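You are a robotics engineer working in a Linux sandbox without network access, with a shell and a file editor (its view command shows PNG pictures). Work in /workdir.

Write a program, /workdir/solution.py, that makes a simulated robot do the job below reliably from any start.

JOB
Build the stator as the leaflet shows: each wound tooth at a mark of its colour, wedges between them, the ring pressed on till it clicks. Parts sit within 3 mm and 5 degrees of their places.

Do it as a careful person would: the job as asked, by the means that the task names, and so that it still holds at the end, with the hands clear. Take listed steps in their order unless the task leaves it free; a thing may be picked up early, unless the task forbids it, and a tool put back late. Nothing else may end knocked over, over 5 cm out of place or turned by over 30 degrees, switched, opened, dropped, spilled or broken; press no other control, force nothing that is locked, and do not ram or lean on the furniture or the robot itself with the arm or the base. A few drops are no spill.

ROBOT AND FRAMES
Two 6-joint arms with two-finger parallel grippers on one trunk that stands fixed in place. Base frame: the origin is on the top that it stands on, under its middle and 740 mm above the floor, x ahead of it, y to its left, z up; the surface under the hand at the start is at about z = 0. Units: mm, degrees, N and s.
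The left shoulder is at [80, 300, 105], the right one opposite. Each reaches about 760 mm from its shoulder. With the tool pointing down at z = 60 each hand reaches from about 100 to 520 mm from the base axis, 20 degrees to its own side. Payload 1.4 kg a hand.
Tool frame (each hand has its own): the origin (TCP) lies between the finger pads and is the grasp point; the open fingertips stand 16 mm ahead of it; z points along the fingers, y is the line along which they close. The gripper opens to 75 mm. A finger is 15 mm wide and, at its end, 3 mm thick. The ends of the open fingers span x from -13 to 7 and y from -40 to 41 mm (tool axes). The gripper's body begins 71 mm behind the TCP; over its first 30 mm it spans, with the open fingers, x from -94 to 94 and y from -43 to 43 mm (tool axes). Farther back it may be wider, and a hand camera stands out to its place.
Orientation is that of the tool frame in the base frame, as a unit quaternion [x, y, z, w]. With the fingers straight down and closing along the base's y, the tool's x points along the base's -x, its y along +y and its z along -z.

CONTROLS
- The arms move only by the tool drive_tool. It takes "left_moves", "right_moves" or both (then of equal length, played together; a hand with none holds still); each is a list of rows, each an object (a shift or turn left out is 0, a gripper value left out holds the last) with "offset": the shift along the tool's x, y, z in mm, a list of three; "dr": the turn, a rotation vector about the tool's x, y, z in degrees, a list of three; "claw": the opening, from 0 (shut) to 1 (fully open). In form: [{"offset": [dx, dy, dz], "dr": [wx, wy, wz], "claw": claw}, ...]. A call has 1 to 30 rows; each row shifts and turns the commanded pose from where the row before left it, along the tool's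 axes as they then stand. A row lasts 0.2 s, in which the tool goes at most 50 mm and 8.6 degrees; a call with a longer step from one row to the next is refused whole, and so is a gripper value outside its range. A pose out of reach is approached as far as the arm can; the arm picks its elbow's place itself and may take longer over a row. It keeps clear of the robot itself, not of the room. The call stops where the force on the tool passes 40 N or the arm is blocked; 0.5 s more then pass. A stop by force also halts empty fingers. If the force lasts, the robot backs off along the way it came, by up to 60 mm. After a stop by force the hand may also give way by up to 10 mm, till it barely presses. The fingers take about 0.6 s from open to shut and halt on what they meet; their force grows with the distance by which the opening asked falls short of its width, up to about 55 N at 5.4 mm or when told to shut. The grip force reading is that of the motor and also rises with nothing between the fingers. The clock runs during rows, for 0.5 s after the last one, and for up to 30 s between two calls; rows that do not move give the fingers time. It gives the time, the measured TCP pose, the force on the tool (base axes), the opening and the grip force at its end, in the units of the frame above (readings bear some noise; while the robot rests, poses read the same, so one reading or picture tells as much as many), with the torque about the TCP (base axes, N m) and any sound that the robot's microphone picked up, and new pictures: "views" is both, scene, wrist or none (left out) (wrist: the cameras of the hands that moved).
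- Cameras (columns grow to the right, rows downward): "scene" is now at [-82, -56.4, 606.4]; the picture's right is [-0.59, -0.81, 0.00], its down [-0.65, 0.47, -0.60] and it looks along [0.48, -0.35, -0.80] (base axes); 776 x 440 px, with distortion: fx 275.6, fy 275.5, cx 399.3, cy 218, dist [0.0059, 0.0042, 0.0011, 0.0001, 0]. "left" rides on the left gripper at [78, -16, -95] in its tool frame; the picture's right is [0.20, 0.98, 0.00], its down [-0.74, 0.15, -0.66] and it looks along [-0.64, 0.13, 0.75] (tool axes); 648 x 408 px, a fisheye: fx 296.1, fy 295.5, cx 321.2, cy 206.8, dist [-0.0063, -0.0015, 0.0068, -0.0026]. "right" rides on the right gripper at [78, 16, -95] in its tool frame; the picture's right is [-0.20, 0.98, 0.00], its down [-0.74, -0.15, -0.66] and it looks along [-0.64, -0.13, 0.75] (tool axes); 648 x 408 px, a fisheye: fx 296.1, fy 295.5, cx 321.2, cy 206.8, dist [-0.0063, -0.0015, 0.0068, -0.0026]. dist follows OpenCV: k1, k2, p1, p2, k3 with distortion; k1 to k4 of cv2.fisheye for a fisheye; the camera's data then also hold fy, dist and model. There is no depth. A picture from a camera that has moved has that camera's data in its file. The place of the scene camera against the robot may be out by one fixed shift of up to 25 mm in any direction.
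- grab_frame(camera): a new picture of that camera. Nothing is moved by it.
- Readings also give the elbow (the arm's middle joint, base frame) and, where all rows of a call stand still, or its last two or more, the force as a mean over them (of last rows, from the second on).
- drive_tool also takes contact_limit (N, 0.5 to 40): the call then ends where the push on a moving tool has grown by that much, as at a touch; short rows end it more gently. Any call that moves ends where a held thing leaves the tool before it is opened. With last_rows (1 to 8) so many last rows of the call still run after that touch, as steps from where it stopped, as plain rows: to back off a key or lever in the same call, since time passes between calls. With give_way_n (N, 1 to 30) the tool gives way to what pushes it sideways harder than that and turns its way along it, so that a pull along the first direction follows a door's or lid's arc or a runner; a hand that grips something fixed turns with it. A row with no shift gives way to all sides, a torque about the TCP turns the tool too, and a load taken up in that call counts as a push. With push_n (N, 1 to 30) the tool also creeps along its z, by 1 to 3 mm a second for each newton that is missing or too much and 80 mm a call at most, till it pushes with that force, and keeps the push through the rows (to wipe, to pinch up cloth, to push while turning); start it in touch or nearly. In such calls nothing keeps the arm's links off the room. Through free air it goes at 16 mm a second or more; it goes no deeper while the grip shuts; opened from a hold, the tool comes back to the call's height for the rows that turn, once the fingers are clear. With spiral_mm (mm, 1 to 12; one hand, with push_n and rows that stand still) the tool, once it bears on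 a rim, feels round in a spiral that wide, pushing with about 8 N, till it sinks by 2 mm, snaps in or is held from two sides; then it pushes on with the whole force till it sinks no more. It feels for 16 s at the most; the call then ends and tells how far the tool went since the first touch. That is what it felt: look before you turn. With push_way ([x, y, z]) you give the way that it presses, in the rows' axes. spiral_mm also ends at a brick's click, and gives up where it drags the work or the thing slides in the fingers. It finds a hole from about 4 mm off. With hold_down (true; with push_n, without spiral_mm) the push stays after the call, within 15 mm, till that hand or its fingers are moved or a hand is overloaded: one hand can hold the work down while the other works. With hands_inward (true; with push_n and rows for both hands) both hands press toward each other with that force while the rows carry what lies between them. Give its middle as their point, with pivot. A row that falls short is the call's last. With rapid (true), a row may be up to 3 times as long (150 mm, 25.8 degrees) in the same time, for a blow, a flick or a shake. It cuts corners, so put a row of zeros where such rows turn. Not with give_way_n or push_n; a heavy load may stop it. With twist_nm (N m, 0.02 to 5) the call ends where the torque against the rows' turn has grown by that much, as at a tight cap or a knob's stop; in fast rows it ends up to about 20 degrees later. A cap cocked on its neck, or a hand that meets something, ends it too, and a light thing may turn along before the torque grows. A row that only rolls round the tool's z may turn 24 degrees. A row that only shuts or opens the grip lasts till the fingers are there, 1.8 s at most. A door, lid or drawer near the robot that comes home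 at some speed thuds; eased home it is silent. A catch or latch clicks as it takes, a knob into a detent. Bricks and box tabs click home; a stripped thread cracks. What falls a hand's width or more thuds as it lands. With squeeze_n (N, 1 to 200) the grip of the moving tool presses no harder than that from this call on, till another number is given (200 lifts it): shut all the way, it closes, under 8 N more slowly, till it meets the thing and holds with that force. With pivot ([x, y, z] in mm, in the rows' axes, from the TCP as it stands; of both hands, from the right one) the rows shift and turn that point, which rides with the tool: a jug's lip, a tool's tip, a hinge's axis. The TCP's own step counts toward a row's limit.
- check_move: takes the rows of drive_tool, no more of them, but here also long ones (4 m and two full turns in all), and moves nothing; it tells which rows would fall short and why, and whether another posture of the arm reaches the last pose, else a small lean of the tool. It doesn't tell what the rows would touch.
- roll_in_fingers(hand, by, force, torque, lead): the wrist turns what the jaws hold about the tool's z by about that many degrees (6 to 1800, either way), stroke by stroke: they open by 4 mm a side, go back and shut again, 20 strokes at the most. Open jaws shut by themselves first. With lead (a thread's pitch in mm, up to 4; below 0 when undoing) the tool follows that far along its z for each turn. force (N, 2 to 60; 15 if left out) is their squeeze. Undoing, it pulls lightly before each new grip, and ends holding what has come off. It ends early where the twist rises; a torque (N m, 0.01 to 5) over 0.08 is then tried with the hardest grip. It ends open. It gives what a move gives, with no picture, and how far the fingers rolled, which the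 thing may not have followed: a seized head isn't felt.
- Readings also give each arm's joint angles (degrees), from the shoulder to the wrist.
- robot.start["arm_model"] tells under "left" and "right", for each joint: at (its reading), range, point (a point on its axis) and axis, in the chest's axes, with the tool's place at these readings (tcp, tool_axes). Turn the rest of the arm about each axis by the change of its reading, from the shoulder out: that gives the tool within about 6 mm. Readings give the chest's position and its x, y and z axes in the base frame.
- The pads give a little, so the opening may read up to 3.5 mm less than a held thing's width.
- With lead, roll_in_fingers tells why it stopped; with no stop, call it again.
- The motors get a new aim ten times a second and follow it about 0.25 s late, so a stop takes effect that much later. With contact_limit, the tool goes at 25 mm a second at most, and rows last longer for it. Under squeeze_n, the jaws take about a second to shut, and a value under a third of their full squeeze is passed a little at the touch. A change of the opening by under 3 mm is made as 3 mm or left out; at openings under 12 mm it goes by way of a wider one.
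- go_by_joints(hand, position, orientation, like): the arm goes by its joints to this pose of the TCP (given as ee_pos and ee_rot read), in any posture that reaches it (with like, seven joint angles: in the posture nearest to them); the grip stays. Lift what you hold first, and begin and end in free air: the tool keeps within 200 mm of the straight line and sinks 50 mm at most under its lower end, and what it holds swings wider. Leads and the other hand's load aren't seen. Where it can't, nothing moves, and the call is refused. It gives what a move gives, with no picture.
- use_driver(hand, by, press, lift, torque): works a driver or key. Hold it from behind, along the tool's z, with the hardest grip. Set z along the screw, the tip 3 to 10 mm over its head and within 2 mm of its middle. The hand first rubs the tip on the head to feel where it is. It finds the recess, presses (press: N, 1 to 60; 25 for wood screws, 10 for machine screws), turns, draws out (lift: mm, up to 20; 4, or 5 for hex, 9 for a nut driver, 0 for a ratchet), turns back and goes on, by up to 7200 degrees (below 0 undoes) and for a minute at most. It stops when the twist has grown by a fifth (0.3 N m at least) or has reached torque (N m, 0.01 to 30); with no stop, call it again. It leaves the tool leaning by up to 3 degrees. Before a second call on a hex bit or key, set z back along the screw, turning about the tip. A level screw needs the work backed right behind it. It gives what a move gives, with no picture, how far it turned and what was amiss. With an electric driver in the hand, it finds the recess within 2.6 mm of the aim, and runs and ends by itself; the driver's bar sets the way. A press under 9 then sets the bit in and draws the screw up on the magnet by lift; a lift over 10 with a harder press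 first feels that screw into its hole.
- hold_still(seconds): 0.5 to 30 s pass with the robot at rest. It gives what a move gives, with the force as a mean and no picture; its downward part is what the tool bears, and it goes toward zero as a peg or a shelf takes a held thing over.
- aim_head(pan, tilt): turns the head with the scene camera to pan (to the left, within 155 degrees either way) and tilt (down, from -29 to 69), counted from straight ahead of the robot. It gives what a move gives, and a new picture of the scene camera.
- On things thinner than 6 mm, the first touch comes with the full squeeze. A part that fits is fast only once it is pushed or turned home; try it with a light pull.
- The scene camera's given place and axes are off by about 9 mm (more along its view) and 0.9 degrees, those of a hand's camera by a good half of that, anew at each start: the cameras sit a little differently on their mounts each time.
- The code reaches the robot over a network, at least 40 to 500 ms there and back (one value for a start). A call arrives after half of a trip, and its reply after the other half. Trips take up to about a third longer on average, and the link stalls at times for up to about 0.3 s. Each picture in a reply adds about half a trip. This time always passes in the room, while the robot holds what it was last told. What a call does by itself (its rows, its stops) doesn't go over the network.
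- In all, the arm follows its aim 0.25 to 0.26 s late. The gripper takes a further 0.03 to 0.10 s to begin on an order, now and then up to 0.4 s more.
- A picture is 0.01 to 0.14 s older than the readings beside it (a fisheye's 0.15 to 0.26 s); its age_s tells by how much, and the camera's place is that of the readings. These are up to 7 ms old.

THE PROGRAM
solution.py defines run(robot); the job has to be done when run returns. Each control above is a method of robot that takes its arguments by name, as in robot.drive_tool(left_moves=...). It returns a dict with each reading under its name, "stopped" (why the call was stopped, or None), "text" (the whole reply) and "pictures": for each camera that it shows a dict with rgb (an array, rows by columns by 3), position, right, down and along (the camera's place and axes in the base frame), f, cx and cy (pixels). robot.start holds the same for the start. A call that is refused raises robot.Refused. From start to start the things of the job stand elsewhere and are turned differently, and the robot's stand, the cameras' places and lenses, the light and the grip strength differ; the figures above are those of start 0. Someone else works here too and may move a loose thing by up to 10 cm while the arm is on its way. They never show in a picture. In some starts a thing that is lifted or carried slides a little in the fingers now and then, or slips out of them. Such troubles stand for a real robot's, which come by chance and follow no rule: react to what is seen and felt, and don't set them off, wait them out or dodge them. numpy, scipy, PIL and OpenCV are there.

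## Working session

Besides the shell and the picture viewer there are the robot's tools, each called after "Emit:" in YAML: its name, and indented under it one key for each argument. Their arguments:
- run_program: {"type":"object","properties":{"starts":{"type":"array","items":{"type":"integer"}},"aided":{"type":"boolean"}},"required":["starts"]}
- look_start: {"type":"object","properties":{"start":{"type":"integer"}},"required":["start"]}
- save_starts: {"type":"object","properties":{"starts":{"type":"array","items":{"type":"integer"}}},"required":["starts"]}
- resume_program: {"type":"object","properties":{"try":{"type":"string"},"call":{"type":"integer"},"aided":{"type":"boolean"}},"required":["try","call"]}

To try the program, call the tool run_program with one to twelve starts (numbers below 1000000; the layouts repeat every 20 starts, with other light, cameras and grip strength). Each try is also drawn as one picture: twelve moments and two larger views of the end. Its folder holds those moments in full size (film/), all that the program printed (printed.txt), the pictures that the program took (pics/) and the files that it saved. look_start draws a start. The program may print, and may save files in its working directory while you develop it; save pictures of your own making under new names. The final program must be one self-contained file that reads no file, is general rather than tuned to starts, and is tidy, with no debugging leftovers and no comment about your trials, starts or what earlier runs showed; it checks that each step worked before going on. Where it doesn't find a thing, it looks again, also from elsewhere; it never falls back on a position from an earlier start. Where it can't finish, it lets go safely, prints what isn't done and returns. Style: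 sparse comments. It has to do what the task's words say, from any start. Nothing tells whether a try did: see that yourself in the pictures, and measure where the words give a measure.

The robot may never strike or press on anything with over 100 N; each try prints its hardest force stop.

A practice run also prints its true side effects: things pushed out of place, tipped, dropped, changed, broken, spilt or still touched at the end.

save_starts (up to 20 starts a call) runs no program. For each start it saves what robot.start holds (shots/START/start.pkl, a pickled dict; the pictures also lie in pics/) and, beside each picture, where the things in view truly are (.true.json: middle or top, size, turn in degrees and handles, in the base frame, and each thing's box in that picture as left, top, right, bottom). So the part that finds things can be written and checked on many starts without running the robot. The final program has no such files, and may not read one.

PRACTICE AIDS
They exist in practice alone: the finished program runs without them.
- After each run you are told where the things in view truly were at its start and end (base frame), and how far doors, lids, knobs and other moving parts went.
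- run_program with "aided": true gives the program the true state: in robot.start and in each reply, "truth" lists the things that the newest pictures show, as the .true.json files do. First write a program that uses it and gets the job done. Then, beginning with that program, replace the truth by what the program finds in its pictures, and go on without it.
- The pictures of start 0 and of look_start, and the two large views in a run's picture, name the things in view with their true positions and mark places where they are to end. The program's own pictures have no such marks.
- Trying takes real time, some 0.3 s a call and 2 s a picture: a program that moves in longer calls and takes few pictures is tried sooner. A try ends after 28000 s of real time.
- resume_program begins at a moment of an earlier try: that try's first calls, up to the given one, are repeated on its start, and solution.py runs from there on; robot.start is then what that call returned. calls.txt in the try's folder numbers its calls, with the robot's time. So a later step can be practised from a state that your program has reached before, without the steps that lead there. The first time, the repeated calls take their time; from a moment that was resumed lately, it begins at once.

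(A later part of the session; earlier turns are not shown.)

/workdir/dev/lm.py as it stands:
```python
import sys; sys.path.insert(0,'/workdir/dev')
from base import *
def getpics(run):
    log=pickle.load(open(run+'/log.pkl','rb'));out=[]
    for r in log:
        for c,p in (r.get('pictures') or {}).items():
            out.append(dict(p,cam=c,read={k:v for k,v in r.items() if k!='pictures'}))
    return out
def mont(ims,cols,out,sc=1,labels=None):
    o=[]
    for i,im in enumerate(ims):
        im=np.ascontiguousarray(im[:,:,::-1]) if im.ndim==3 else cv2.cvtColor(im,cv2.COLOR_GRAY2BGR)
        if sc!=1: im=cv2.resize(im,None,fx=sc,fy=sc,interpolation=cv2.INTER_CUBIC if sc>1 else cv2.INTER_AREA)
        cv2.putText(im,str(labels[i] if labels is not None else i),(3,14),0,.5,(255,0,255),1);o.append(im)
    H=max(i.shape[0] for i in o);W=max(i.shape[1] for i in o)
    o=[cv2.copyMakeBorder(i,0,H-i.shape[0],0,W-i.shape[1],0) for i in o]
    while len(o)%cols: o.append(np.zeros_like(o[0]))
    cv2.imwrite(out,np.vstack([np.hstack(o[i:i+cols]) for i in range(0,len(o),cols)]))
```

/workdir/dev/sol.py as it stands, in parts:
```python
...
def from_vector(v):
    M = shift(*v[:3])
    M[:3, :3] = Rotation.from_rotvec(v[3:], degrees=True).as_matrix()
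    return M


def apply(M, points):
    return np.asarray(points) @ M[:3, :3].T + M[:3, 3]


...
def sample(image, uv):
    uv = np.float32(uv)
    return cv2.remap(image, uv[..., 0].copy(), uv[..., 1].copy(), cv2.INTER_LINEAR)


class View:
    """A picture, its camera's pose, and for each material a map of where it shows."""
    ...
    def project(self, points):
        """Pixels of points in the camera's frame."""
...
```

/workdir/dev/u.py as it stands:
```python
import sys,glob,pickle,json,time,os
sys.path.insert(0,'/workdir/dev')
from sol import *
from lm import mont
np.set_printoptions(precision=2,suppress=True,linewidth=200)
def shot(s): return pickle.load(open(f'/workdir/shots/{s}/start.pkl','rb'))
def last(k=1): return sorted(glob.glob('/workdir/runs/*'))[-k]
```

View /workdir/a.png

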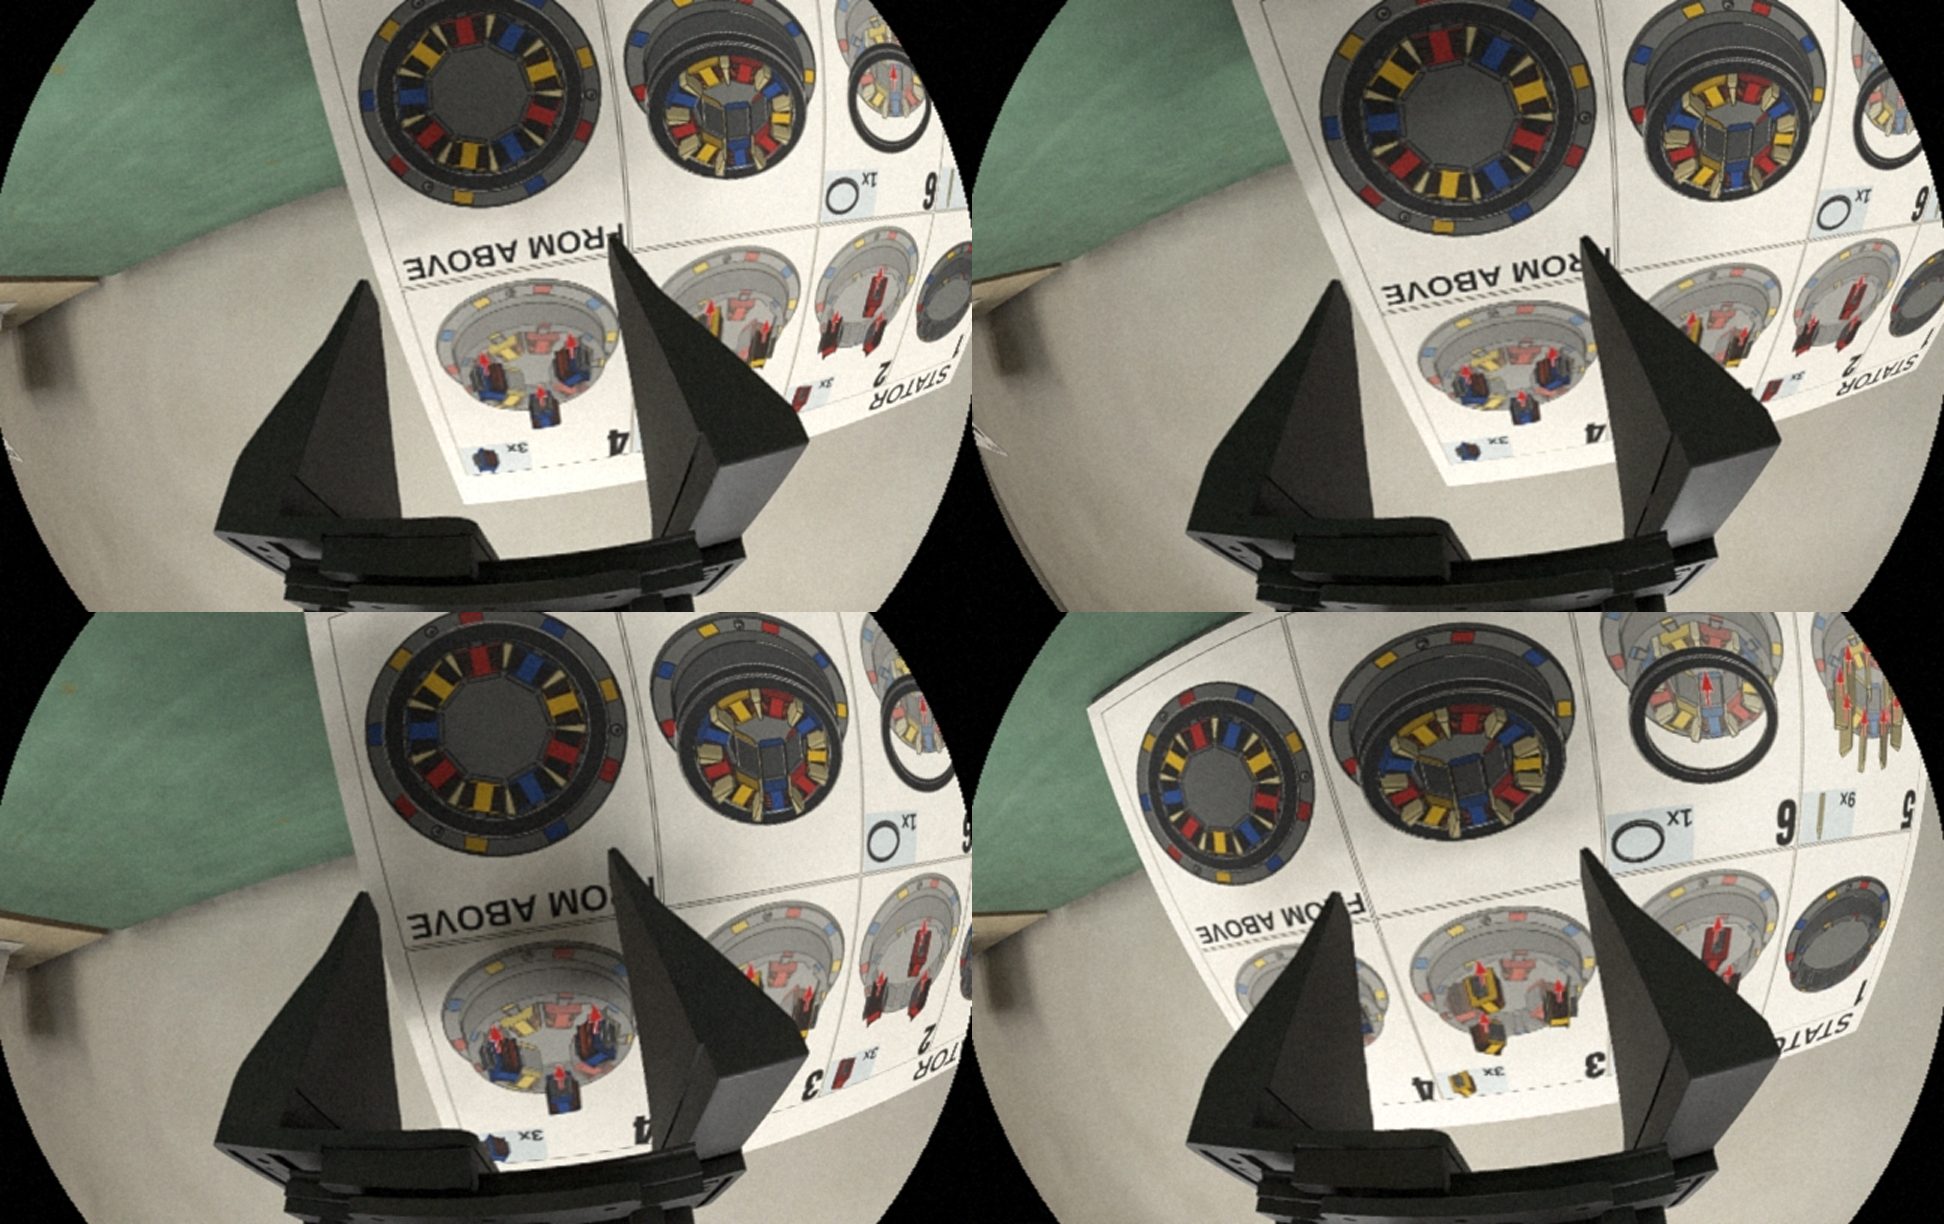

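```bash
cd /workdir/dev; export OMP_NUM_THREADS=1; cat > t2.py <<'E'
from u import *
from scipy.optimize import least_squares
R='/workdir/runs/026_start16/'
D=[pickle.load(open(n,'rb')) for n in sorted(glob.glob(R+'v*_leaf.pkl'))]
d=D[2];v=View(d['lens'],np.eye(4))
# flange marks by hand (px in 1.5x picture, offset y 612)
pts=np.array([[405,657],[373,735],[404,808],[477,844],[556,833],[608,770],[610,690],[556,623]],float);pts[:,1]-=612;pts=(pts+.5)/1.5-.5
ang=np.arange(8)*40.
P=np.c_[94.2*np.cos(np.radians(ang)),94.2*np.sin(np.radians(ang)),np.zeros(8)]
best=None
for s in (1,-1):
  for yaw in range(0,360,60):
    r=least_squares(lambda x:(v.project(apply(from_vector(x),P*[1,s,1]))-pts).ravel(),[0,-100,300,0,0,yaw])
    if best is None or r.cost<best[0]: best=r.cost,r.x,s
print(best);M=from_vector(best[1])
g=np.arange(-110,110,.2);X,Y=np.meshgrid(g,g);Q=np.dstack([X,Y,0*X])
im=cv2.remap(d['lens']['rgb'],*np.float32(v.project(apply(M,Q))).transpose(2,0,1).copy(),cv2.INTER_CUBIC)
im=(255*(im/255.)**.6).astype(np.uint8)
cv2.imwrite('/workdir/a.png',im[:,:,::-1])
# polar
rs=np.arange(30,108,.1)
for name,off in (('wedge',20),('tooth',0)):
  out=[]
  for k in range(9):
    a=np.radians(40*k+off);p=np.mean([sample(v.rgb,v.project(apply(M,np.c_[rs*np.cos(a)-e*np.sin(a),rs*np.sin(a)+e*np.cos(a),0*rs]))[None])[0] for e in (-.7,0,.7)],0)
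    out.append(p)
  p=np.mean(out,0);print(name);print([(round(r),*map(int,x)) for r,x in zip(rs[::10],p[::10])])
E
python t2.py
```

```text
(np.float64(13.544121236215478), array([   9.71, -147.66,  312.42,  -59.24,  163.29,   33.78]), 1)
wedge
[(30, 56, 56, 52), (31, 56, 55, 52), (32, 56, 55, 51), (33, 56, 55, 51), (34, 55, 55, 51), (35, 55, 56, 51), (36, 56, 56, 51), (37, 56, 55, 51), (38, 55, 55, 51), (39, 54, 53, 50), (40, 51, 51, 48), (41, 49, 49, 45), (42, 49, 49, 45), (43, 52, 52, 48), (44, 54, 53, 49), (45, 50, 49, 44), (46, 46, 44, 38), (47, 44, 42, 35), (48, 48, 45, 37), (49, 62, 58, 46), (50, 75, 72, 57), (51, 84, 79, 62), (52, 89, 84, 64), (53, 93, 87, 66), (54, 97, 91, 69), (55, 101, 94, 71), (56, 103, 96, 72), (57, 106, 99, 73), (58, 108, 100, 74), (59, 110, 101, 75), (60, 111, 102, 75), (61, 112, 103, 76), (62, 114, 105, 77), (63, 116, 106, 78), (64, 115, 106, 77), (65, 115, 106, 77), (66, 115, 107, 79), (67, 107, 99, 75), (68, 86, 79, 59), (69, 62, 57, 43), (70, 50, 47, 37), (71, 48, 46, 40), (72, 46, 44, 40), (73, 34, 33, 31), (74, 29, 28, 27), (75, 27, 28, 26), (76, 28, 28, 27), (77, 28, 28, 27), (78, 28, 28, 26), (79, 27, 27, 26), (80, 27, 27, 26), (81, 27, 27, 26), (82, 26, 27, 25), (83, 27, 27, 26), (84, 34, 33, 32), (85, 46, 45, 44), (86, 54, 53, 51), (87, 55, 54, 51), (88, 52, 51, 48), (89, 52, 51, 48), (90, 54, 54, 50), (91, 55, 55, 51), (92, 53, 53, 48), (93, 51, 50, 46), (94, 51, 50, 48), (95, 55, 54, 51), (96, 50, 49, 47), (97, 46, 45, 43), (98, 45, 44, 41), (99, 42, 41, 37), (100, 39, 38, 34), (101, 53, 52, 47), (102, 85, 84, 77), (103, 117, 115, 107), (104, 134, 131, 121), (105, 137, 134, 124), (106, 138, 134, 124), (107, 138, 134, 123)]
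tooth
[(30, 56, 55, 51), (31, 56, 55, 51), (32, 56, 55, 51), (33, 56, 56, 51), (34, 56, 55, 51), (35, 55, 54, 50), (36, 55, 54, 51), (37, 52, 51, 48), (38, 44, 43, 41), (39, 42, 41, 39), (40, 46, 45, 42), (41, 49, 46, 43), (42, 49, 43, 38), (43, 53, 41, 34), (44, 67, 48, 38), (45, 78, 55, 42), (46, 83, 57, 42), (47, 84, 56, 41), (48, 84, 56, 40), (49, 82, 55, 40), (50, 82, 55, 40), (51, 83, 56, 41), (52, 83, 56, 41), (53, 83, 56, 40), (54, 83, 56, 40), (55, 83, 56, 40), (56, 82, 56, 40), (57, 83, 56, 40), (58, 83, 57, 41), (59, 83, 56, 40), (60, 82, 55, 40), (61, 83, 56, 40), (62, 83, 56, 41), (63, 83, 57, 40), (64, 81, 57, 42), (65, 73, 53, 40), (66, 58, 44, 34), (67, 49, 41, 35), (68, 48, 45, 41), (69, 50, 48, 46), (70, 50, 49, 48), (71, 50, 49, 48), (72, 44, 44, 42), (73, 34, 34, 32), (74, 28, 28, 26), (75, 27, 26, 25), (76, 28, 27, 26), (77, 29, 28, 28), (78, 29, 29, 28), (79, 29, 29, 28), (80, 29, 28, 27), (81, 29, 28, 27), (82, 28, 28, 26), (83, 27, 27, 25), (84, 33, 33, 30), (85, 47, 45, 41), (86, 58, 54, 49), (87, 61, 54, 48), (88, 66, 53, 45), (89, 70, 52, 43), (90, 71, 51, 40), (91, 73, 51, 39), (92, 73, 50, 39), (93, 72, 49, 38), (94, 72, 48, 37), (95, 72, 49, 38), (96, 70, 48, 38), (97, 59, 44, 35), (98, 49, 39, 32), (99, 41, 35, 29), (100, 38, 34, 29), (101, 54, 51, 45), (102, 86, 83, 76), (103, 117, 114, 106), (104, 132, 128, 119), (105, 137, 132, 123), (106, 137, 133, 122), (107, 137, 133, 122)]
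```

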